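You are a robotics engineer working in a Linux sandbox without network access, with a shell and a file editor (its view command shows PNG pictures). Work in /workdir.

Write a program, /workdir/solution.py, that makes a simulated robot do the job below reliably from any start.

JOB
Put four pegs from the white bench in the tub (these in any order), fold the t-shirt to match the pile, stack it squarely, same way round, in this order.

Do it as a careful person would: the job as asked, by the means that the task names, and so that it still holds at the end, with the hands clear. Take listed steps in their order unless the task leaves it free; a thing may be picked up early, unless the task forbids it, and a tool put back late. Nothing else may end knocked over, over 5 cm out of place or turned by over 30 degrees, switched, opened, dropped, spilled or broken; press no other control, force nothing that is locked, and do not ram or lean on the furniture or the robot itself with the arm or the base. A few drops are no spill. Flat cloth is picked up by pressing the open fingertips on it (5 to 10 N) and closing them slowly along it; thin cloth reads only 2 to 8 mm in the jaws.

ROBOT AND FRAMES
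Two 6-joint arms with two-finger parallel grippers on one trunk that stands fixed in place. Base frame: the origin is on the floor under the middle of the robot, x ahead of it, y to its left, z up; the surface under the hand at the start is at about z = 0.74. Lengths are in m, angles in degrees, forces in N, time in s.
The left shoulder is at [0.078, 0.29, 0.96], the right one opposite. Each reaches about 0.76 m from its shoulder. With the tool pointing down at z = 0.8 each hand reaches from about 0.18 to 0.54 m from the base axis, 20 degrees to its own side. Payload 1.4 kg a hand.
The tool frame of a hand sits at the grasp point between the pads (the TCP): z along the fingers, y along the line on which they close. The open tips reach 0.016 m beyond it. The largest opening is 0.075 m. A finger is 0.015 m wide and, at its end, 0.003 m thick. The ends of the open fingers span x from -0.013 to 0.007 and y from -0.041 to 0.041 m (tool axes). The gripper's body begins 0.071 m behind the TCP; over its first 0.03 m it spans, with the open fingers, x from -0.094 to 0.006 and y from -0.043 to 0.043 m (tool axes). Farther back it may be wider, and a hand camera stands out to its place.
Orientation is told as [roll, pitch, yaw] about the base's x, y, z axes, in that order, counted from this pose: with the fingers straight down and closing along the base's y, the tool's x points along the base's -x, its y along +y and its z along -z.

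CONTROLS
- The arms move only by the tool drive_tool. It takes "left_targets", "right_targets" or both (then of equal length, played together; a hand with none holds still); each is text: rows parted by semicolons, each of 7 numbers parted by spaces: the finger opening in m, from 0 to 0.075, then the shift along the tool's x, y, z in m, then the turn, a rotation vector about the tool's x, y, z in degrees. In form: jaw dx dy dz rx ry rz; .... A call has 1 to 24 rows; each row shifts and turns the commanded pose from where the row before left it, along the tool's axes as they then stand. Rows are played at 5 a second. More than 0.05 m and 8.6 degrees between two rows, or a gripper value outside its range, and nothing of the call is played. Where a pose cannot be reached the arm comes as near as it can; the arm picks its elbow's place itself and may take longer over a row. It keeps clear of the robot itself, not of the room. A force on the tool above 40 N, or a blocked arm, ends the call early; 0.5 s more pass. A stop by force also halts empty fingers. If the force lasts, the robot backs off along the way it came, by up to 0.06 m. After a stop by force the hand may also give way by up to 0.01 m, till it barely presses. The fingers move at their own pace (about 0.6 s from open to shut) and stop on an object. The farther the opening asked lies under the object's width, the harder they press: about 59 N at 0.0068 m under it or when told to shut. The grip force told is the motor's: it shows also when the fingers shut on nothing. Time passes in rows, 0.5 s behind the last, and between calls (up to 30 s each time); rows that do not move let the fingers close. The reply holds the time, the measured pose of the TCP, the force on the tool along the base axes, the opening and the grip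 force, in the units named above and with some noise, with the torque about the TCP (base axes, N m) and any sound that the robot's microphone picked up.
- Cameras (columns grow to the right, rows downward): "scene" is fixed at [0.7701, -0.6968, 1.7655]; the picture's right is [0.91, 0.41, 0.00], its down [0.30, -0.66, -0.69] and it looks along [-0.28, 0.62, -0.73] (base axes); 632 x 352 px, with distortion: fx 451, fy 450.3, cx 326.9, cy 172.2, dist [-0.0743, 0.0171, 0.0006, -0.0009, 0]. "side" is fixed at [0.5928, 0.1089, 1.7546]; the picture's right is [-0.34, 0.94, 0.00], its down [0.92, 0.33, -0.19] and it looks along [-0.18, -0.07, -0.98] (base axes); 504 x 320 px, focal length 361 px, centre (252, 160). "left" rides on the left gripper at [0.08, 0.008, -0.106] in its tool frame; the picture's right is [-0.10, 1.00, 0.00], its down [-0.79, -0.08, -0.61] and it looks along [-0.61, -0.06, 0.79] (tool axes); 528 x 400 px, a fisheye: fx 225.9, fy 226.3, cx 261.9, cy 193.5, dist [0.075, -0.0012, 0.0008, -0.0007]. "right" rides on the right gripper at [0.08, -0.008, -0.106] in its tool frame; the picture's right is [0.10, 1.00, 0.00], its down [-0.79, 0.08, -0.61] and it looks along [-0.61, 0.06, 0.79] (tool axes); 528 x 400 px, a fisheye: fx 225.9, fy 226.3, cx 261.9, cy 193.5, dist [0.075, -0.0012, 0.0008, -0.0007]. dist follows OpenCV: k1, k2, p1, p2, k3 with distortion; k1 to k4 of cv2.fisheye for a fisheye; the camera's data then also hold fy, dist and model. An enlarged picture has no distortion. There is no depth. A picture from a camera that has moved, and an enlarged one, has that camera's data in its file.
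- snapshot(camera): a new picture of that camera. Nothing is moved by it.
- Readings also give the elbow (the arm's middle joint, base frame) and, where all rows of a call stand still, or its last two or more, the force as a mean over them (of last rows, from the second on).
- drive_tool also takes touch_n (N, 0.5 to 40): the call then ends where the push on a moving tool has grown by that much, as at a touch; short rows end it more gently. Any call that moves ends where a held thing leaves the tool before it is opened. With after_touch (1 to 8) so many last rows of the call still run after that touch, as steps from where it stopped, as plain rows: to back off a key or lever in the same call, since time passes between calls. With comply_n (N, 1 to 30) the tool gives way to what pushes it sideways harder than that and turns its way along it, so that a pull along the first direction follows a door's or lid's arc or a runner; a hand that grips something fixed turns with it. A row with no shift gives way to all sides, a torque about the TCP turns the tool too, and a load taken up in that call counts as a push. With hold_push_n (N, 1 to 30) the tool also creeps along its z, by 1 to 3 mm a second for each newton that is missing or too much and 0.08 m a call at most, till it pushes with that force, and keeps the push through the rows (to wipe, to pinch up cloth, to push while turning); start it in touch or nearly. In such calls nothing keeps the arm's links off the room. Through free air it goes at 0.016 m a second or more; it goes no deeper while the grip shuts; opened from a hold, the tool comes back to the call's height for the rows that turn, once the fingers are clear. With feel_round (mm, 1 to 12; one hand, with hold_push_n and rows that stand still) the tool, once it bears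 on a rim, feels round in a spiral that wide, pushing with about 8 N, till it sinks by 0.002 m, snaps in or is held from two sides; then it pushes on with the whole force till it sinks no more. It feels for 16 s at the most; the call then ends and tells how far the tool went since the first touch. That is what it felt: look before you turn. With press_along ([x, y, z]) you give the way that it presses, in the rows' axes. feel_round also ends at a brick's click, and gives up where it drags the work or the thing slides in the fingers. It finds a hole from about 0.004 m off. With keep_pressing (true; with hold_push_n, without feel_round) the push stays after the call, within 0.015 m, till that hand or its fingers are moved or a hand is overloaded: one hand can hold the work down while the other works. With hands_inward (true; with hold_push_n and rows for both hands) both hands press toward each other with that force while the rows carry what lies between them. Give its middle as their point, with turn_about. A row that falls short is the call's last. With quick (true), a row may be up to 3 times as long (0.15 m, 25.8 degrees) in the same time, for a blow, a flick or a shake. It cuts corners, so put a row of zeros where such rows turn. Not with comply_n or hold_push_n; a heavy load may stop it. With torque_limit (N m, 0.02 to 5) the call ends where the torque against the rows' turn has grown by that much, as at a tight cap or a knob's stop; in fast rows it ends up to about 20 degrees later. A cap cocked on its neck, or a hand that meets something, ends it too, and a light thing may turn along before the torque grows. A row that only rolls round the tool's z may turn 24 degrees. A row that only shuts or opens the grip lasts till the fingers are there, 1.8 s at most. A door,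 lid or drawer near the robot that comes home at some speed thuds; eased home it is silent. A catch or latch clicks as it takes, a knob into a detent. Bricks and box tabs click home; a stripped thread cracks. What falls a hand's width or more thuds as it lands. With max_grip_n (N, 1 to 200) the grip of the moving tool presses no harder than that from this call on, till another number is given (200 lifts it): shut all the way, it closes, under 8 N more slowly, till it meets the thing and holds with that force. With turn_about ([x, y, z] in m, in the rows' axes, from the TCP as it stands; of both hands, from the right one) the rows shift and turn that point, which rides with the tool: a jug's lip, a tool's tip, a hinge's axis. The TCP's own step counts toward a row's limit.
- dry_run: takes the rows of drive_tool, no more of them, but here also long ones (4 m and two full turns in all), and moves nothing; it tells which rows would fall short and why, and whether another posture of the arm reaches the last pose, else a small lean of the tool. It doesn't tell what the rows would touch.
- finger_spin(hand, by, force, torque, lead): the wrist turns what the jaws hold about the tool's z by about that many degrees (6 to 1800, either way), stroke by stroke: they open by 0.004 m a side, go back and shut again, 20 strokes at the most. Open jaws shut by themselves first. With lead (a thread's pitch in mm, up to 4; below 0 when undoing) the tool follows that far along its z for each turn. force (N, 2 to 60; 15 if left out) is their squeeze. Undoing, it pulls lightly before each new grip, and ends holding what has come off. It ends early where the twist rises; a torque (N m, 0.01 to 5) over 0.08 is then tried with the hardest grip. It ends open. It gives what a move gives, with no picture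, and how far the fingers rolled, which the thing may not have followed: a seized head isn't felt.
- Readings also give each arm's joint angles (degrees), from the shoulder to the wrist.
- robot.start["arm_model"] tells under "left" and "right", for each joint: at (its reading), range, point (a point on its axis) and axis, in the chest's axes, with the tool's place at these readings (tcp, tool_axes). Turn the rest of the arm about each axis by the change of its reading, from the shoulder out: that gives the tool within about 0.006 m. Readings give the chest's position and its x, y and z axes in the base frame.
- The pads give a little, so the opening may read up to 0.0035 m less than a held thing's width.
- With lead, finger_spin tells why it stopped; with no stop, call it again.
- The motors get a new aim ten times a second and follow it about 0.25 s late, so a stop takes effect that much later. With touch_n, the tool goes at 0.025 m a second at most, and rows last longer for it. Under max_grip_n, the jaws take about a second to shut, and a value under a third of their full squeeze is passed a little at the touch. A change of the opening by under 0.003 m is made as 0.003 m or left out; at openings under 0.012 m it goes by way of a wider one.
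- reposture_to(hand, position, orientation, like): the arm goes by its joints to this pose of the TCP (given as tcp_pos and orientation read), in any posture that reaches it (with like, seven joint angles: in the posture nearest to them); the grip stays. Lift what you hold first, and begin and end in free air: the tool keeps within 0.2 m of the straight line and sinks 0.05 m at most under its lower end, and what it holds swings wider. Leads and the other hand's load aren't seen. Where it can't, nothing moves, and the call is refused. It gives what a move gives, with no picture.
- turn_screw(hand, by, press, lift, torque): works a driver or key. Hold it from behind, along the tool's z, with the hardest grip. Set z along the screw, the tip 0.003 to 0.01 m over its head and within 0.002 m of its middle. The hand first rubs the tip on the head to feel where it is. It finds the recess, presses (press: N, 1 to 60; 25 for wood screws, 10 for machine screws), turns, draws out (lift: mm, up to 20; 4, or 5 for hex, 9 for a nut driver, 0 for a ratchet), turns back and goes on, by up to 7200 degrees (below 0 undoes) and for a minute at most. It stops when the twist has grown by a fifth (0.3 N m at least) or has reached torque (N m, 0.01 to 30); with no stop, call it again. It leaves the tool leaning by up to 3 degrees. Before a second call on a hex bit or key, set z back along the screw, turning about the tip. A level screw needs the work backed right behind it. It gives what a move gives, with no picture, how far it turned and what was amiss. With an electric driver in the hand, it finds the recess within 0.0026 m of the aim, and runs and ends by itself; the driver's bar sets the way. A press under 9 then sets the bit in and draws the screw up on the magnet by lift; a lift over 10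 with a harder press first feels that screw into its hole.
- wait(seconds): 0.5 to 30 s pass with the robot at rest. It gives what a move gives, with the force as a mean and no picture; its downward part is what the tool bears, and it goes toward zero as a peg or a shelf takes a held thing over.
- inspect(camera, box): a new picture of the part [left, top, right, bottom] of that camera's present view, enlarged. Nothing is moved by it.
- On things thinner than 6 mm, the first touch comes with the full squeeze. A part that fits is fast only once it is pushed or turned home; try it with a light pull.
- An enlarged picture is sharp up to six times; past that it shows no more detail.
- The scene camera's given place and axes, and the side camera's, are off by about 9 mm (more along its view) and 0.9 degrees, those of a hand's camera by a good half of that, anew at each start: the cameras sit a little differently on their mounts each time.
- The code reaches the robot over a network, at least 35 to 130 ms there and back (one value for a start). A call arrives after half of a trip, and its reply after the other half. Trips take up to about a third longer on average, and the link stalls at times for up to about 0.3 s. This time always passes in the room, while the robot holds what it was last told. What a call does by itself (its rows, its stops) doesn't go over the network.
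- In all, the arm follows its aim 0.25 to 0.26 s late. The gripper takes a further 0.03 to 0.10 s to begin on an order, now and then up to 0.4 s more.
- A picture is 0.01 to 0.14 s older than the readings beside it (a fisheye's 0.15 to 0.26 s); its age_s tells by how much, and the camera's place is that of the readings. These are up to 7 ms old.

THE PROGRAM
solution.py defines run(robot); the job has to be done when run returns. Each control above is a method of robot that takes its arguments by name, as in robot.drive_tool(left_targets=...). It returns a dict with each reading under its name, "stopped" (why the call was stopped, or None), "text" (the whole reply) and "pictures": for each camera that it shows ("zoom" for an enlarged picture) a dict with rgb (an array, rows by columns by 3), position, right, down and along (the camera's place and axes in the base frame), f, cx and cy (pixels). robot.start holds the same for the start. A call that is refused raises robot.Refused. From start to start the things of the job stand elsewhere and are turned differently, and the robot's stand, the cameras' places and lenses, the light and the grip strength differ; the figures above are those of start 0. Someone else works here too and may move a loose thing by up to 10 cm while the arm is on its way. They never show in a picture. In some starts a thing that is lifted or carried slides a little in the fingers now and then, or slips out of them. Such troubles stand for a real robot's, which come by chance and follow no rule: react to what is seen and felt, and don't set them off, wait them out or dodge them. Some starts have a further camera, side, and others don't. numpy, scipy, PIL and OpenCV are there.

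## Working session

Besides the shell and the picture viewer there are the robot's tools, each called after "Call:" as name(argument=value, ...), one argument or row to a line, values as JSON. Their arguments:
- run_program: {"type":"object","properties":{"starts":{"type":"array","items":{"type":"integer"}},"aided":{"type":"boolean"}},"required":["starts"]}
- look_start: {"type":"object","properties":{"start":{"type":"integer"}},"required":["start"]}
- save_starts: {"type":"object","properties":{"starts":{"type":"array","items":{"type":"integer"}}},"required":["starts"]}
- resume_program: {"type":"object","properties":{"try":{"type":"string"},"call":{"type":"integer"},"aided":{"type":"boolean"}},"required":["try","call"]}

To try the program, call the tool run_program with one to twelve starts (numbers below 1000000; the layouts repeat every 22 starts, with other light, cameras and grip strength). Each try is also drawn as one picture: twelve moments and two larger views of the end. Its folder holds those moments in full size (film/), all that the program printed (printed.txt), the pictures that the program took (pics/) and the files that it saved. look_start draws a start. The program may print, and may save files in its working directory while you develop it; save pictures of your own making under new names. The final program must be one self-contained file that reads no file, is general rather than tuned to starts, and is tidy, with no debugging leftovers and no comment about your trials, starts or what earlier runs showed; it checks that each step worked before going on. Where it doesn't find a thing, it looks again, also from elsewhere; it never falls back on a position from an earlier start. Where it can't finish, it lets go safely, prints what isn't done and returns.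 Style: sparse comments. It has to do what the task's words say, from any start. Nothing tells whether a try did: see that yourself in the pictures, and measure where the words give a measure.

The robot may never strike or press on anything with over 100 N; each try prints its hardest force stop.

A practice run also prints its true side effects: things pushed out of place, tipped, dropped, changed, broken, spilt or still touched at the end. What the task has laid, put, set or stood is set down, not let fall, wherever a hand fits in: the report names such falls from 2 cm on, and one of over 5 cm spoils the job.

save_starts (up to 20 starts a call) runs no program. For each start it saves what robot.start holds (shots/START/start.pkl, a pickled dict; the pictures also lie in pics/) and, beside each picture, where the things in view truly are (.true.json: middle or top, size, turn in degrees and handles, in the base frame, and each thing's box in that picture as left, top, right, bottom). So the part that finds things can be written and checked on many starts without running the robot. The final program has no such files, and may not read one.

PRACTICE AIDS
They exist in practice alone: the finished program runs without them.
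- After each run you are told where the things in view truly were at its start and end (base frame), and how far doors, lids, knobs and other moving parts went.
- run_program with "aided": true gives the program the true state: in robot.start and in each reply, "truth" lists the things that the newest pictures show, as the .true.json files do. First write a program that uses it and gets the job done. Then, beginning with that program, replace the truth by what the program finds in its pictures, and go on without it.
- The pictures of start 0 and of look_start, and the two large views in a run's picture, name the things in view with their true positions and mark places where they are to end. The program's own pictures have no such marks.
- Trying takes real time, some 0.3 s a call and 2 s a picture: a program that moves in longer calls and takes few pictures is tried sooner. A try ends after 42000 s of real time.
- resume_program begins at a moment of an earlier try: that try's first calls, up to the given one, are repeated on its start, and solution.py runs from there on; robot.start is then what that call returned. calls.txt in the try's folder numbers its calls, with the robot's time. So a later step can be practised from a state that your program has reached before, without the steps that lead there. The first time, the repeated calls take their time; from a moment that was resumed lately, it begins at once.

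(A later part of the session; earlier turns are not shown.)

```bash
cd /workdir; ls; wc -l solution.py src/*.py exp/e8.py exp/devlib.py exp/which.py; ps aux | grep gen.py | head
```

```text
__pycache__
build.sh
dev.py
exp
fake.py
faketest.py
mkwhich.py
mont.py
old
pics
runs
shots
show.py
sim
solution.py
src
start0
tmp
v
  1885 solution.py
   183 src/a_kin.py
    58 src/b_cam.py
   332 src/c_body.py
   303 src/d_see.py
   177 src/e_bench.py
   177 src/f_pegs.py
   107 src/g_shape.py
   105 src/h_hold.py
   184 src/i_shirt.py
   136 src/j_stack.py
    50 exp/e8.py
    43 exp/devlib.py
     4 exp/which.py
  3744 total
agent    10969  0.0  0.0   4320  2652 ?        S    20:14   0:00 grep gen.py
```

```bash
cd /workdir; cat exp/e8.py exp/devlib.py exp/which.py; cat src/i_shirt.py
```

```text
def let_go(b):
    high=[h for h in HANDS if b.tip(h)[2]>.82 and b.row[h].jaw==0 and b.width(h)>.0006]
    if high:
        p=b.plan({h:[Station([.36,.03+SIGN[h]*.12,.77],b.arm[h].bearing([.4,0]))] for h in HANDS},.03)
        Move(b).take(p,0,speed=.25).attempt()
    m=Move(b);low=[h for h in HANDS if b.tip(h)[2]<.86]
    if low: m.press(low,0).grip(low,.04).pause(2).follow({h:[(m.last(h)[0]+UP*.08-at(way(b.arm[h].bearing(b.tip(h))),0)*.015,m.last(h)[1])] for h in low},.2).attempt(max_grip_n=200)
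def run(robot):
    robot=Spy(robot); b=Body(robot); B=Bench(b); P=Pegs(B); S=Shirt(B); K=Stack(B); _S['eyes']=B.eyes
    V.update(variant(robot)); log('variant',V)
    if 'BOT' in globals() and not BOT.pegs: B.survey();B.find_edge()
    else: B.get_bearings()
    if not B.pile: B.search()
    pickle.dump((_S['model'],B.eyes.errors,[b.arm[h].bias for h in HANDS],B.edge.origin,B.edge.yaw,B.pile.origin,B.pile.yaw),open('state.pkl','wb'))
    for k in range(9):
        try:
            if B.find_pegs(): P.store_one()
            elif P.tub_in_the_way(): P.mind_heap();P.set_tub_aside()
            else: break
        except Failure as e:
            log('FAIL',e); let_go(b)
        B.survey()
    pushes=0
    for k in range(V.get('steps',STEPS)):
        if time.time()-_T0>LIMIT-1500*(S.stage=='loose') or not B.tub or P.tub_in_the_way(): break
        V['lax']=k>=11 or time.time()-_T0>4800
        try:
            if K.laid:
                if K.is_home(.012) or pushes>3: break
                pushes+=1;K.take_back()
            elif S.stage=='packet': K.load(S.packet() or squared(Shape(B.grid,B.shirt),90))
            else: S.work()
        except Failure as e:
            log('FAIL',e); let_go(b)
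        except Exception:
            log('FAIL',traceback.format_exc()); let_go(b); break
        B.survey()
    draw(B.pile.world(corners_of(PILE_HALF)),'end',B)
    if K.laid:
        with contextlib.suppress(Failure): B.look_closer('right',B.pile.origin);B.survey()
    if K.laid and not P.tub_is_home() and time.time()-_T0<LIMIT:
        try: P.return_tub()
        except Failure as e: log('FAIL',e); let_go(b)
        B.survey()
    log('END',k,S.stage,K.laid,BOT.score() if 'BOT' in globals() else '')
V={};STEPS=26;LIMIT=7200
def variant(robot):
    if 'BOT' in globals(): return getattr(BOT,'V',{})
    L=[1,2,4,5,9,11,12,14,15,17,20,21];s=which(robot);k=L.index(s) if s in L else 1
    return dict(speed=[.4,.3,.4][k%3],slope=[(.25,.18),(.25,.18),(.24,.15)][k%3],wipe=[.03,0][k%2],swipe=[0,0,.02,.02][k%4],splay=50*(k in(1,3,6,8)),end=.032)
import time, traceback, pickle
np.set_printoptions(precision=3,suppress=True,linewidth=200)
_T0=time.time(); _S={'t':0,'n':0,'truth':None,'lines':[]}
def _f(x):
    if isinstance(x,(float,np.floating)): return round(float(x),4)
    if isinstance(x,(list,tuple)): return [_f(y) for y in x]
    return x
def log(*a):
    with open('log.txt','a') as f: print('[%d %.0fs %.0f]'%(_S['n'],_S['t'],time.time()-_T0),*map(_f,a),file=f)
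class Spy:
    def __init__(s,r):
        s.r=r; s.start=dict(r.start); s.Refused=r.Refused; _S['truth']=r.start.get('truth'); _S['robot']=s
        _S['model']=s.start.get('arm_model')
    def __getattr__(s,k):
        def f(**kw):
            _S['n']+=1
            o=getattr(s.r,k)(**kw)
            _S['t']=o.get('time_s',_S['t'])
            if 'truth' in o and any(t['name']=='teal t-shirt' for t in o['truth']): _S['truth']=o['truth']
            for l in o['text'].split('\n'):
                if k in('drive_tool','wait','reposture_to') and not l.startswith(('left_','right_','chest','time_s')) and l and 'allow a turn' not in l and 'stops so far' not in l: log('  >',l[:150])
            return o
        return f
_REC=[]
def keep(name,now):
    if len(_REC)<20 and 'BOT' not in globals():
        _REC.append((name,{k:v for k,v in now.items() if k not in('pictures','truth')},now['pictures'][name]))
        if len(_REC)==20: pickle.dump((dict(_REC[0][1],arm_model=_S['model']),_REC),open('rec.pkl','wb'))
def shirt():
    t=[t for t in _S['truth'] or [] if t['name']=='teal t-shirt']; return t[0] if t else None
def _dump(label,sights,**more):
    V=[dict({k:v for k,v in s.__dict__.items() if k not in('masks','colour')},clear=np.packbits(s.masks['clear']>0)) for s in sights]
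    with open('steps.pkl','ab') as f: pickle.dump(dict(label=label,n=_S['n'],t=_S['t'],sights=V,lines=_S['lines'],truth=shirt(),**more),f)
    _S['lines']=[]
def draw(points,label=None,bench=None):
    _S['lines'].append(np.array(points))
    if label:
        _dump(label,bench.sights,pile=bench.pile and(bench.pile.origin,bench.pile.yaw),outline=None if bench.shirt is None else bench.grid.outline(bench.shirt).points)
        t=shirt()
        if t: log('truth',{k:v for k,v in t.items() if k not in('name','centre','corners','box')})
def held(tag):
    if 'BOT' in globals(): log(tag,[BOT.held(h) for h in HANDS])
    if tag!='pinch': _dump(tag,[_S['eyes'].look(c) for c in (['scene'] if tag=='hang' else ['scene','right'])])
WHICH={3: [-0.2661, 0.6327, 1.6244], 850000: [0.4697, -0.5597, 1.4671], 100001: [0.7892, -0.5103, 1.4695], 23: [0.8309, -0.373, 1.4496], 8: [0.7877, -0.495, 1.4085], 500000: [0.5745, -0.5338, 1.8554], 5: [0.7726, 0.358, 1.6796], 17: [0.5784, -0.5705, 1.4331], 9999: [0.6201, -0.4108, 1.641], 444445: [0.7551, -0.2027, 1.6152], 21: [0.6387, -0.3554, 1.611], 9: [0.7598, 0.3615, 1.5986], 2: [0.6466, -0.4881, 1.5115], 11: [0.6853, -0.5718, 1.4716], 13: [0.3608, -0.5584, 1.5639], 6: [0.5359, -0.5667, 1.8346], 612345: [0.7212, -0.5432, 1.3653], 14: [0.6987, -0.3722, 1.6536], 19: [0.5249, -0.3913, 1.583], 77777: [0.146, -0.838, 1.7359], 100: [1.0318, -0.1516, 1.4772], 5003: [0.9548, -0.3685, 1.4212], 2024: [0.9211, -0.3938, 1.4233], 12345: [-0.1053, 1.1004, 1.944], 900001: [0.445, -0.6862, 1.4372], 1001: [0.6439, -0.5753, 1.4894], 257: [0.5987, -0.4295, 1.6222], 7: [0.8517, -0.4353, 1.4525], 333333: [-0.1436, -0.9445, 2.1155], 0: [0.7701, -0.6968, 1.7655], 777001: [0.7961, -0.5177, 1.5069], 54321: [0.0335, -0.9664, 1.4929], 22: [0.6844, -0.4608, 1.5211], 20: [0.4216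, -0.6261, 1.4239], 10: [0.6904, -0.4643, 1.5395], 18: [0.2773, -0.7367, 1.8961], 15: [0.9625, -0.4472, 1.4505], 200003: [0.8905, -0.3886, 1.3771], 12: [0.6235, -0.4133, 1.5302], 16: [0.9175, -0.4294, 1.4045], 999999: [0.7357, -0.9241, 2.1885], 4: [0.9154, 0.2868, 1.5401], 31337: [0.7641, -0.5282, 1.4424], 1: [0.891, -0.3269, 1.4382]}
def which(robot):
    p=robot.start['pictures']['scene']['position']
    return min(WHICH,key=lambda s:norm(p-np.array(WHICH[s])))
# ---------------------------------------------------------------- spreading and folding

HANG = np.array([0.47, 1.23])
WIDEST = 0.54
WIPE = 0.03
FOLDING_LANE = 0.03
HEM_SWIVEL = -8.0


class Shirt:
    """Takes the shirt from loose, through one side and both sides folded in, to a packet."""

    def __init__(self, bench):
        self.bench, self.body = bench, bench.body
        self.stage, self.held, self.kind = "loose", None, None
        self.offsets, self.prints = np.full(2, CREASE), [0]
        self.dice = np.random.default_rng(0)

    def work(self):
        """One step, chosen by how the shirt lies after the last one."""
        shape, stage = Shape(self.bench.grid, self.bench.shirt), self.stage
        self.stage = "loose"
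        self.prints.append(self.print_area())
        try:
            if stage == "one side" and (found := self.one_side_in(shape)):
                self.fold_far_side(shape, *found)
            elif stage == "strip" and (found := self.strip(shape)):
                self.fold_in_half(shape, found)
            else:
                self.spread(shape)
        except Miss:
            self.stage = stage
            self.prints.pop()
            raise

    def lane(self):
        """The y on which the shirt is laid out, between the pile and the tub."""
        return np.clip(self.bench.pile.world(corners_of(PILE_HALF))[:, 1].max() + 0.3, 0, 0.05)

    def print_area(self):
        grid = Grid((0.2, -0.4), (0.85, 0.4), 0.005)
        white, ochre = (footprint(self.bench.sights, colour, grid, [BENCH + 0.008]) for colour in ("white", "ochre"))
        inner = self.bench.grid.sample(morph(self.bench.shirt, cv2.MORPH_ERODE, 5), grid.xy) > 0.5
        return ((white + ochre > 0.5) & inner).sum() * grid.step ** 2

    def just_held(self, pair):
        return self.held is not None and norm(pair[:, None] - self.held).min(1).max() < 0.075

    def shoulder_beside(self, shape, frame):
        """The place within the right hand's easy reach that is nearest to the collar on its side."""
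        points = shape.points[norm(shape.points - self.body.arm["right"].base) < 0.675]
        return points[np.argmin(norm(points - frame.world([-0.215, 0.09])))]

    def choices(self, shape):
        """Kinds of hold with two places on the outline, the most telling first."""
        mirrored = []
        for frame, side, sleeved in shape.sides():
            pair = shape.crease(frame, side, self.offsets)
            laid = self.just_held(frame.world([HEM * [1, side]]))
            log("side", side, sleeved, laid, pair.tolist(), norm(pair[0] - pair[1]))  #DEV
            if not 0.3 < norm(pair[0] - pair[1]) < 0.48:
                continue
            if laid and self.kind == "hem" and side > 0 and abs(wrap(frame.yaw - 180)) < 40:
                yield "under", np.array([pair[0], self.shoulder_beside(shape, frame)])
            elif sleeved and not laid:
                yield "under" if side > 0 else "over", pair
                mirrored.append(("under", pair[::-1]))
        hems = sorted(shape.hems(), key=lambda hem: hem[0])
        pairs = [("hem", pair) for flaw, pair in hems
                 if shape.area > 0.07 and flaw < self.dice.uniform(1, 1.6) and not self.just_held(pair)]
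        edges = sorted(shape.edges(), key=lambda edge: 0.25 * self.just_held(edge[1]) - self.dice.normal(edge[0], 0.03))
        for kind, pair in pairs + mirrored * (self.kind != "under") + [("any", pair) for _, pair in edges]:
            for order in sorted((1, -1), key=lambda order: abs(swivel(pair[::order]))):
                yield kind, pair[::order]

    def spread(self, shape):
        """Takes the shirt at two places, lets it hang from them and lays it out.

        Held on the line of a side fold, that side hangs down double and lands folded, over the shirt or under it."""
        for kind, pair in self.choices(shape):
            creased = kind in ("over", "under")
            exact = creased and abs(norm(pair[0] - pair[1]) - np.ptp(CREASE_ENDS)) < 0.025
            lane = FOLDING_LANE if creased else self.lane()
            pinches = [Pinch(a - INSET * unit(a - b), heading(a - b)) if creased else shape.pinch(a) for a, b in (pair, pair[::-1])]
            points = np.array([pinch.point for pinch in pinches])
            if abs(swivel(points)) > 125 or not self.bench.is_free(np.vstack([points, pair])):
                continue
            span = min(norm(points[0] - points[1]) + 0.004, WIDEST)
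            hold = Hold(self.body, pinches, [at(points, BENCH + 0.1),
                                             abreast((points.mean(0) + [HANG[0], lane]) / 2, 1.02, span, swivel(points) / 2),
                                             abreast([HANG[0], lane], 1.15 if exact else HANG[1], span)])
            log("choice", kind, exact, points.tolist(), hold.plan and hold.plan.cost)  #DEV
            if hold.plan:
                draw(points, kind, self.bench)  #DEV
                hold.pinch()
                self.held, self.kind = None, kind
                hold.lift().take(hold.plan, 0, speed=0.25).take(hold.plan, 1, 2, speed=0.4).play()
                held("hang")  #DEV
                span = span if exact else self.stretch(hold, span, lane)
                self.lay_out(hold, span, lane, kind)
                self.stage = "one side" if kind == "over" else "loose"
                return
        raise Failure("no two corners of the shirt are within reach")

    def stretch(self, hold, span, lane):
        """Parts the hands until they lag behind, which shows that the cloth is taut; tells that span."""
        while True:
            reached = norm(np.subtract(*hold.tips()))
            log("stretch", span, reached)  #DEV
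            if span - reached > 0.016 or span >= WIDEST or not hold.gripping():
                return reached - 0.3 * max(span - reached, 0)
            span += np.interp(span - reached, [0.004, 0.012], [0.06, 0.03])
            Move(self.body).take(hold.onward([abreast([HANG[0], lane], HANG[1], span)]), 0).play()

    def lay_out(self, hold, span, lane, kind):
        """Lets the shirt hang still at arm's length, and lays it down while drawing back."""
        height, slope, turned = 1.26, (0.09, 0.04), 0
        if kind == "hem":
            height, slope, turned = 1.22, (0.11, 0.035), HEM_SWIVEL
        elif kind != "any" or span > 0.42:
            height, slope = 1.15, V.get("slope", (0.25, 0.18))
        farthest = outstretched(self.body, abreast([0, lane], 0, span, turned)[:, 1], height)
        frame = Frame((0, lane), turned)
        frame = Frame((frame.local(farthest)[:, 0].min() / frame.axes[0, 0], lane), turned)
        end = max(self.bench.near(lane + np.array([-0.23, 0.23])).max() + 0.04, 0.305) - span / 2 * frame.axes[0, 1]
        end = (end - frame.origin[0]) / frame.axes[0, 0]
        course = [abreast(frame.world([x, 0]), z, span, turned)
                  for x, z in ((0, height), (-slope[0], height - slope[1]), (end + 0.06, BENCH + 0.07), (end, BENCH + 0.02))]
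        plan = hold.onward(leaving(course, V.get("wipe", WIPE) * (kind == "over") * unit(course[-1] - course[-1][::-1])[:, :2]))
        self.held = course[-1][:, :2]
        move = Move(self.body).take(plan, 0, speed=0.45).pause(V.get("pause", 3))
        hold.release(move.take(plan, 1, 2, speed=V.get("speed", 0.4)).take(plan, 3, speed=0.2), plan)

    def one_side_in(self, shape):
        """The shirt's frame and the line of its near crease, if it lies face down with one side neatly in."""
        match = matches(shape.outline, ONE_SIDE_IN, 4)[0]
        local, (along, across) = match.frame.local(shape.points), ONE_SIDE_IN.points.T
        edge = local[(local[:, 1] > 0.05) & (abs(local[:, 0] - 0.01) < 0.19)]
        parts = (along < -0.18) & (abs(across) < 0.11), along > 0.22, (along > 0) & (across < -0.16)
        log("one side", match.score, match.frame.origin, match.frame.yaw, [match.found[part].mean() for part in parts], self.prints[-2:])  #DEV
        if abs(match.frame.yaw - 90) > 30 or len(edge) < 20 or min(match.found[part].mean() for part in parts) < 0.6 - 0.25 * V.get("lax", 0):
            return None
        line = np.polyfit(*edge.T, 1)
        off = np.polyval(line, CREASE_ENDS) - PILE_HALF[1]
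        self.offsets = np.clip(self.offsets - 0.5 * off, CREASE - 0.015, CREASE + 0.02)
        log("crease", off, abs(np.polyval(line, edge[:, 0]) - edge[:, 1]).max())  #DEV
        face_down = self.prints[-1] < min(0.0006, self.prints[-2] / 2)
        return (match.frame, line) if face_down and abs(off).max() < 0.02 + 0.015 * V.get("lax", 0) else None

    def fold_far_side(self, shape, frame, line):
        pinches = [shape.pinch(shape.corner_near(frame.world(place * MIRROR))) for place in (HEM, SLEEVE)]
        grips = frame.local([pinch.point for pinch in pinches])
        crease = (np.polyval(line, grips[:, 0]) - 3 * PILE_HALF[1]) / 2
        ends = np.c_[grips[:, 0], 2 * crease - grips[:, 1] - V.get("allow", [0.01, 0.018])]
        first, last = at(frame.world(grips), BENCH + 0.005), at(frame.world(ends), BENCH + np.array([0.022, 0.028]))
        draw(frame.world(ONE_SIDE_IN.points))  #DEV
        self.fold(pinches, arc(first, last, 0.35 * norm(last - first)))
        self.stage = "strip"

    def fold(self, pinches, course, **manner):
        draw([pinch.point for pinch in pinches], "fold", self.bench)  #DEV
        hold = either_way(self.body, pinches, course, V.get("wipe", WIPE), **manner)
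        hold.pinch()
        hold.release(hold.lift().take(hold.plan, 0, -3, speed=0.24), hold.plan)

    def strip(self, shape):
        box = squared(shape, 90)
        log("strip", box.frame.origin, box.frame.yaw, box.half, box.excess, box.fill)  #DEV
        return box if (abs(box.half - [0.222, PILE_HALF[1]]) < [0.03, 0.028]).all() and box.excess < 0.04 else None

    def fold_in_half(self, shape, strip):
        """Lays the shoulders over onto the hem."""
        frame, grips = strip.frame, shape.end_grips(strip)
        first = at(frame.world(grips), BENCH + 0.005)
        last = at(frame.world(grips * [0, 1.04] + [strip.half[0] - V.get("half", 0.035), 0]), BENCH + 0.032)
        draw(frame.world(corners_of(strip.half)))  #DEV
        self.fold([Pinch(point, frame.yaw + 180) for point in first[:, :2]], arc(first, last, [0.125, 0.125]), firm=SQUARE)
        self.stage = "packet"

    def packet(self):
        """The folded shirt's rectangle, if it is as neat and as large as those of the pile."""
        box = squared(Shape(self.bench.grid, self.bench.shirt), 90)
        log("packet", box.frame.origin, box.frame.yaw, box.half, box.excess, box.fill)  #DEV
        return box if abs(box.half - PILE_HALF).max() < 0.02 and box.excess < 0.025 else None
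```

Call:
run_program(
  starts=[1,2,4,5,9,11,12,14,15,17,20,21],
)

```text
start 1: the program ran to its end; ended at 504 s after 318 calls; force stops 0; side effects: kid pile was pushed out of place; picture: runs/017_start1/film.png
truly, at the start (base frame, m): peg middle [0.453, 0.213, 0.748], turned 50.0 degrees; peg tub top [0.562, 0.062, 0.744], turned -46.0 degrees; peg middle [0.69, 0.344, 0.748], turned 27.0 degrees; peg middle [0.286, 0.458, 0.748], turned 148.0 degrees; peg middle [0.531, 0.364, 0.748], turned 136.0 degrees; teal t-shirt middle [0.4, -0.083, 0.77], its own corners (two of the hem, then the upper outer ends) [[0.319, -0.086, 0.742], [0.397, -0.114, 0.745], [0.413, -0.169, 0.741], [0.321, -0.014, 0.741]], the middle of its top edge [0.502, -0.078, 0.749], 18% lying open; tub middle [0.562, 0.062, 0.765], turned -46.0 degrees
truly, at the end (base frame, m): peg middle [0.449, 0.386, 0.752], turned 83.0 degrees; peg tub top [0.478, 0.386, 0.744], turned 1.0 degrees; peg middle [0.507, 0.382, 0.752], turned 88.0 degrees; peg middle [0.482, 0.376, 0.752], turned 91.0 degrees; peg middle [0.485, 0.388, 0.768], turned -178.0 degrees; teal t-shirt middle [0.4, 0.135, 0.756], its own corners (two of the hem, then the upper outer ends) [[0.352, 0.254, 0.747], [0.467, 0.252, 0.757], [0.422, 0.169, 0.751], [0.399, 0.095, 0.757]], the middle of its top edge [0.394, 0.246, 0.763], 27% lying open

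start 2: the program ran to its end; ended at 462 s after 273 calls; force stops 0; side effects: kid pile tipped; kid pile on the floor; kid pile was pushed out of place; kid pile was pushed out of place; kid pile is still touched; kid pile was dropped, not set down; picture: runs/017_start2/film.png
truly, at the start (base frame, m): peg middle [0.536, 0.021, 0.748], turned 152.0 degrees; peg tub top [0.727, 0.207, 0.744], turned 121.0 degrees; peg middle [0.421, 0.201, 0.748], turned 70.0 degrees; peg middle [0.357, 0.325, 0.748], turned -177.0 degrees; peg middle [0.547, 0.141, 0.748], turned -103.0 degrees; teal t-shirt middle [0.482, -0.175, 0.77], its own corners (two of the hem, then the upper outer ends) [[0.401, -0.179, 0.742], [0.479, -0.206, 0.745], [0.495, -0.261, 0.741], [0.402, -0.107, 0.741]], the middle of its top edge [0.584, -0.17, 0.749], 18% lying open
truly, at the end (base frame, m): peg middle [0.484, 0.374, 0.752], turned -98.0 degrees; peg tub top [0.515, 0.373, 0.744], turned 178.0 degrees; peg middle [0.481, 0.372, 0.768], turned -101.0 degrees; peg middle [0.513, 0.371, 0.752], turned -86.0 degrees; peg middle [0.524, 0.377, 0.766], turned 28.0 degrees; teal t-shirt middle [0.332, 0.135, 0.756], its own corners (two of the hem, then the upper outer ends) [[0.356, 0.248, 0.752], [0.469, 0.184, 0.755], [0.344, 0.082, 0.764], [0.328, 0.106, 0.748]], the middle of its top edge [0.389, 0.229, 0.757], 26% lying open

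start 4: the program ran to its end; ended at 448 s after 286 calls; force stops 0; side effects: none; picture: runs/017_start4/film.png
truly, at the start (base frame, m): peg middle [0.682, -0.046, 0.748], turned -120.0 degrees; peg tub top [0.334, 0.187, 0.744], turned -70.0 degrees; peg middle [0.67, 0.292, 0.748], turned -97.0 degrees; peg middle [0.503, 0.284, 0.748], turned 172.0 degrees; peg middle [0.327, 0.325, 0.748], turned 85.0 degrees; teal t-shirt middle [0.495, -0.218, 0.77], its own corners (two of the hem, then the upper outer ends) [[0.416, -0.205, 0.742], [0.487, -0.248, 0.745], [0.491, -0.304, 0.741], [0.432, -0.134, 0.741]], the middle of its top edge [0.596, -0.234, 0.749], 18% lying open; tub middle [0.334, 0.187, 0.765], turned -70.0 degrees
truly, at the end (base frame, m): peg middle [0.514, 0.369, 0.752], turned 93.0 degrees; peg tub top [0.492, 0.372, 0.744], turned 0.0 degrees; peg middle [0.467, 0.37, 0.752], turned -91.0 degrees; peg middle [0.491, 0.374, 0.752], turned -90.0 degrees; peg middle [0.491, 0.372, 0.768], turned 180.0 degrees; teal t-shirt middle [0.375, -0.051, 0.75], its own corners (two of the hem, then the upper outer ends) [[0.541, 0.135, 0.742], [0.303, 0.225, 0.747], [0.437, -0.119, 0.768], [0.43, -0.208, 0.741]], the middle of its top edge [0.264, -0.246, 0.757], 57% lying open

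start 5: the program ran to its end; ended at 430 s after 276 calls; force stops 0; side effects: none; picture: runs/017_start5/film.png
truly, at the start (base frame, m): peg middle [0.22, 0.295, 0.748], turned 170.0 degrees; peg tub top [0.354, 0.179, 0.744], turned 111.0 degrees; peg middle [0.492, 0.023, 0.748], turned 175.0 degrees; peg middle [0.627, 0.074, 0.748], turned -61.0 degrees; peg middle [0.709, -0.144, 0.748], turned -122.0 degrees; teal t-shirt middle [0.353, -0.231, 0.77], its own corners (two of the hem, then the upper outer ends) [[0.272, -0.234, 0.742], [0.35, -0.262, 0.745], [0.365, -0.317, 0.741], [0.274, -0.162, 0.741]], the middle of its top edge [0.454, -0.227, 0.749], 17% lying open; tub middle [0.354, 0.179, 0.765], turned 111.0 degrees
truly, at the end (base frame, m): peg middle [0.484, 0.378, 0.752], turned 92.0 degrees; peg tub top [0.481, 0.371, 0.744], turned 179.0 degrees; peg middle [0.514, 0.375, 0.752], turned -86.0 degrees; peg middle [0.46, 0.359, 0.752], turned 94.0 degrees; peg middle [0.489, 0.373, 0.768], turned 3.0 degrees; teal t-shirt middle [0.407, 0.0, 0.75], its own corners (two of the hem, then the upper outer ends) [[0.3, 0.226, 0.747], [0.506, 0.242, 0.743], [0.404, -0.089, 0.769], [0.409, -0.147, 0.747]], the middle of its top edge [0.408, -0.201, 0.742], 50% lying open

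start 9: the program ran to its end; ended at 425 s after 274 calls; force stops 2, the hardest at 64 N; side effects: none; picture: runs/017_start9/film.png
truly, at the start (base frame, m): peg middle [0.319, 0.027, 0.748], turned -26.0 degrees; peg tub top [0.686, -0.059, 0.744], turned -85.0 degrees; peg middle [0.398, 0.214, 0.748], turned -154.0 degrees; peg middle [0.445, 0.13, 0.748], turned -151.0 degrees; peg middle [0.576, 0.186, 0.748], turned -78.0 degrees; teal t-shirt middle [0.46, -0.12, 0.77], its own corners (two of the hem, then the upper outer ends) [[0.383, -0.142, 0.742], [0.465, -0.15, 0.745], [0.493, -0.2, 0.741], [0.367, -0.071, 0.741]], the middle of its top edge [0.558, -0.091, 0.749], 17% lying open; tub middle [0.686, -0.059, 0.765], turned -85.0 degrees
truly, at the end (base frame, m): peg middle [0.508, 0.381, 0.752], turned -88.0 degrees; peg tub top [0.475, 0.378, 0.744], turned -1.0 degrees; peg middle [0.45, 0.377, 0.752], turned -88.0 degrees; peg middle [0.477, 0.373, 0.752], turned 89.0 degrees; peg middle [0.475, 0.373, 0.768], turned 0.0 degrees; teal t-shirt middle [0.384, 0.002, 0.748], its own corners (two of the hem, then the upper outer ends) [[0.335, 0.248, 0.747], [0.43, 0.24, 0.76], [0.365, -0.133, 0.762], [0.407, -0.117, 0.745]], the middle of its top edge [0.374, -0.208, 0.742], 51% lying open

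start 11: the program ran to its end; ended at 422 s after 252 calls; force stops 0; side effects: kid pile was pushed out of place; kid pile was pushed out of place; kid tee is still touched; picture: runs/017_start11/film.png
truly, at the start (base frame, m): peg middle [0.244, 0.296, 0.748], turned 150.0 degrees; peg tub top [0.685, 0.222, 0.744], turned 113.0 degrees; peg middle [0.375, 0.005, 0.748], turned 139.0 degrees; peg middle [0.563, 0.009, 0.748], turned 5.0 degrees; peg middle [0.373, 0.093, 0.748], turned -137.0 degrees; teal t-shirt middle [0.349, -0.216, 0.77], its own corners (two of the hem, then the upper outer ends) [[0.269, -0.226, 0.742], [0.349, -0.247, 0.745], [0.37, -0.3, 0.741], [0.264, -0.154, 0.741]], the middle of its top edge [0.45, -0.202, 0.749], 18% lying open
truly, at the end (base frame, m): peg middle [0.524, 0.363, 0.752], turned -89.0 degrees; peg tub top [0.493, 0.364, 0.744], turned 178.0 degrees; peg middle [0.466, 0.355, 0.752], turned 81.0 degrees; peg middle [0.5, 0.357, 0.752], turned -91.0 degrees; peg middle [0.494, 0.36, 0.768], turned 127.0 degrees; teal t-shirt middle [0.163, -0.058, 0.726], its own corners (two of the hem, then the upper outer ends) [[0.252, 0.076, 0.746], [0.311, 0.004, 0.753], [0.138, -0.066, 0.678], [0.157, -0.096, 0.765]], the middle of its top edge [0.19, -0.079, 0.772], 23% lying open

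start 12: the program ran to its end; ended at 380 s after 238 calls; force stops 0; side effects: kid pile tipped; kid pile tipped; kid pile on the floor; kid pile on the floor; kid pile was pushed out of place; kid pile was pushed out of place; picture: runs/017_start12/film.png
truly, at the start (base frame, m): peg middle [0.451, 0.417, 0.748], turned 14.0 degrees; peg tub top [0.674, 0.404, 0.744], turned -63.0 degrees; peg middle [0.368, -0.01, 0.748], turned -106.0 degrees; peg middle [0.518, 0.046, 0.748], turned 26.0 degrees; peg middle [0.46, 0.266, 0.748], turned 150.0 degrees; teal t-shirt middle [0.558, -0.203, 0.77], its own corners (two of the hem, then the upper outer ends) [[0.486, -0.237, 0.742], [0.568, -0.232, 0.745], [0.604, -0.276, 0.741], [0.458, -0.17, 0.741]], the middle of its top edge [0.65, -0.158, 0.749], 18% lying open
truly, at the end (base frame, m): peg middle [0.454, 0.38, 0.752], turned -90.0 degrees; peg tub top [0.476, 0.377, 0.744], turned -180.0 degrees; peg middle [0.509, 0.379, 0.752], turned -93.0 degrees; peg middle [0.477, 0.373, 0.752], turned 90.0 degrees; peg middle [0.481, 0.374, 0.768], turned 173.0 degrees; teal t-shirt middle [0.352, 0.222, 0.749], its own corners (two of the hem, then the upper outer ends) [[0.406, 0.341, 0.75], [0.506, 0.2, 0.754], [0.363, 0.175, 0.754], [0.332, 0.197, 0.75]], the middle of its top edge [0.451, 0.283, 0.748], 26% lying open

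start 14: the program ran to its end; ended at 449 s after 295 calls; force stops 0; side effects: kid pile was pushed out of place; picture: runs/017_start14/film.png
truly, at the start (base frame, m): peg middle [0.448, 0.075, 0.748], turned 168.0 degrees; peg tub top [0.644, -0.01, 0.744], turned 59.0 degrees; peg middle [0.385, 0.321, 0.748], turned 37.0 degrees; peg middle [0.732, 0.386, 0.748], turned 105.0 degrees; peg middle [0.264, 0.263, 0.748], turned 12.0 degrees; teal t-shirt middle [0.352, -0.22, 0.77], its own corners (two of the hem, then the upper outer ends) [[0.271, -0.214, 0.742], [0.346, -0.25, 0.745], [0.356, -0.306, 0.741], [0.28, -0.142, 0.741]], the middle of its top edge [0.453, -0.225, 0.749], 18% lying open
truly, at the end (base frame, m): peg middle [0.523, 0.397, 0.768], turned 89.0 degrees; peg tub top [0.525, 0.391, 0.744], turned 89.0 degrees; peg middle [0.525, 0.359, 0.752], turned -11.0 degrees; peg middle [0.533, 0.423, 0.752], turned 173.0 degrees; peg middle [0.526, 0.396, 0.752], turned -1.0 degrees; teal t-shirt middle [0.391, 0.153, 0.756], its own corners (two of the hem, then the upper outer ends) [[0.342, 0.248, 0.748], [0.475, 0.238, 0.756], [0.378, 0.08, 0.747], [0.393, 0.22, 0.753]], the middle of its top edge [0.401, 0.266, 0.755], 26% lying open

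start 15: the program ran to its end; ended at 415 s after 255 calls; force stops 0; side effects: none; picture: runs/017_start15/film.png
truly, at the start (base frame, m): peg middle [0.565, 0.294, 0.748], turned 170.0 degrees; peg tub top [0.761, 0.068, 0.744], turned -17.0 degrees; peg middle [0.361, 0.047, 0.748], turned 40.0 degrees; peg middle [0.551, 0.066, 0.748], turned 102.0 degrees; peg middle [0.455, 0.336, 0.748], turned 171.0 degrees; teal t-shirt middle [0.501, -0.102, 0.77], its own corners (two of the hem, then the upper outer ends) [[0.428, -0.136, 0.742], [0.511, -0.132, 0.745], [0.546, -0.176, 0.741], [0.402, -0.069, 0.741]], the middle of its top edge [0.593, -0.059, 0.749], 18% lying open
truly, at the end (base frame, m): peg middle [0.495, 0.385, 0.752], turned 99.0 degrees; peg tub top [0.474, 0.388, 0.744], turned 2.0 degrees; peg middle [0.5, 0.388, 0.768], turned 90.0 degrees; peg middle [0.469, 0.391, 0.751], turned 87.0 degrees; peg middle [0.457, 0.387, 0.768], turned -177.0 degrees; teal t-shirt middle [0.394, -0.036, 0.75], its own corners (two of the hem, then the upper outer ends) [[0.537, 0.162, 0.748], [0.575, -0.168, 0.751], [0.329, -0.125, 0.741], [0.326, 0.182, 0.744]], the middle of its top edge [0.362, -0.098, 0.747], 54% lying open

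start 17: the program ran to its end; ended at 466 s after 300 calls; force stops 0; side effects: kid pile was pushed out of place; kid pile was pushed out of place; picture: runs/017_start17/film.png
truly, at the start (base frame, m): peg middle [0.552, 0.373, 0.748], turned 87.0 degrees; peg tub top [0.746, 0.177, 0.744], turned -152.0 degrees; peg middle [0.335, 0.205, 0.748], turned -42.0 degrees; peg middle [0.353, -0.053, 0.748], turned -7.0 degrees; peg middle [0.352, 0.118, 0.748], turned 28.0 degrees; teal t-shirt middle [0.526, -0.245, 0.77], its own corners (two of the hem, then the upper outer ends) [[0.452, -0.277, 0.742], [0.535, -0.275, 0.745], [0.569, -0.321, 0.741], [0.428, -0.209, 0.741]], the middle of its top edge [0.619, -0.204, 0.749], 18% lying open
truly, at the end (base frame, m): peg middle [0.431, 0.361, 0.752], turned 178.0 degrees; peg tub top [0.423, 0.387, 0.744], turned -90.0 degrees; peg middle [0.424, 0.415, 0.752], turned -7.0 degrees; peg middle [0.428, 0.387, 0.752], turned -1.0 degrees; peg middle [0.429, 0.381, 0.768], turned 89.0 degrees; teal t-shirt middle [0.607, -0.372, 0.757], its own corners (two of the hem, then the upper outer ends) [[0.548, -0.274, 0.746], [0.638, -0.224, 0.756], [0.613, -0.417, 0.745], [0.621, -0.332, 0.775]], the middle of its top edge [0.637, -0.328, 0.786], 26% lying open

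start 20: the program ran to its end; ended at 469 s after 281 calls; force stops 0; side effects: none; picture: runs/017_start20/film.png
truly, at the start (base frame, m): peg middle [0.286, -0.035, 0.748], turned -14.0 degrees; peg tub top [0.733, 0.008, 0.744], turned -92.0 degrees; peg middle [0.536, 0.352, 0.748], turned 126.0 degrees; peg middle [0.661, 0.174, 0.748], turned -14.0 degrees; peg middle [0.337, 0.288, 0.748], turned -132.0 degrees; teal t-shirt middle [0.441, -0.168, 0.77], its own corners (two of the hem, then the upper outer ends) [[0.36, -0.163, 0.742], [0.435, -0.198, 0.745], [0.446, -0.254, 0.741], [0.369, -0.091, 0.741]], the middle of its top edge [0.542, -0.172, 0.749], 18% lying open
truly, at the end (base frame, m): peg middle [0.44, 0.385, 0.752], turned 96.0 degrees; peg tub top [0.479, 0.386, 0.744], turned -178.0 degrees; peg middle [0.503, 0.389, 0.752], turned 91.0 degrees; peg middle [0.478, 0.387, 0.752], turned 95.0 degrees; peg middle [0.477, 0.386, 0.768], turned -177.0 degrees; teal t-shirt middle [0.394, 0.007, 0.749], its own corners (two of the hem, then the upper outer ends) [[0.297, 0.255, 0.744], [0.443, 0.242, 0.742], [0.584, -0.069, 0.75], [0.409, -0.091, 0.785]], the middle of its top edge [0.353, -0.202, 0.742], 59% lying open

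start 21: the program ran to its end; ended at 466 s after 296 calls; force stops 0; side effects: none; picture: runs/017_start21/film.png
truly, at the start (base frame, m): peg middle [0.557, 0.308, 0.748], turned -175.0 degrees; peg tub top [0.771, 0.447, 0.744], turned -123.0 degrees; peg middle [0.256, 0.503, 0.748], turned 94.0 degrees; peg middle [0.478, 0.226, 0.748], turned 136.0 degrees; peg middle [0.456, 0.541, 0.748], turned 41.0 degrees; teal t-shirt middle [0.416, 0.088, 0.77], its own corners (two of the hem, then the upper outer ends) [[0.337, 0.097, 0.742], [0.409, 0.058, 0.745], [0.416, 0.001, 0.741], [0.35, 0.169, 0.741]], the middle of its top edge [0.518, 0.077, 0.749], 18% lying open
truly, at the end (base frame, m): peg middle [0.483, 0.401, 0.752], turned 93.0 degrees; peg tub top [0.46, 0.388, 0.744], turned 0.0 degrees; peg middle [0.427, 0.4, 0.752], turned 82.0 degrees; peg middle [0.455, 0.383, 0.752], turned 73.0 degrees; peg middle [0.459, 0.388, 0.768], turned -179.0 degrees; teal t-shirt middle [0.474, 0.047, 0.753], its own corners (two of the hem, then the upper outer ends) [[0.345, 0.132, 0.755], [0.331, 0.104, 0.752], [0.522, 0.001, 0.741], [0.647, 0.009, 0.766]], the middle of its top edge [0.618, 0.007, 0.752], 50% lying open
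```

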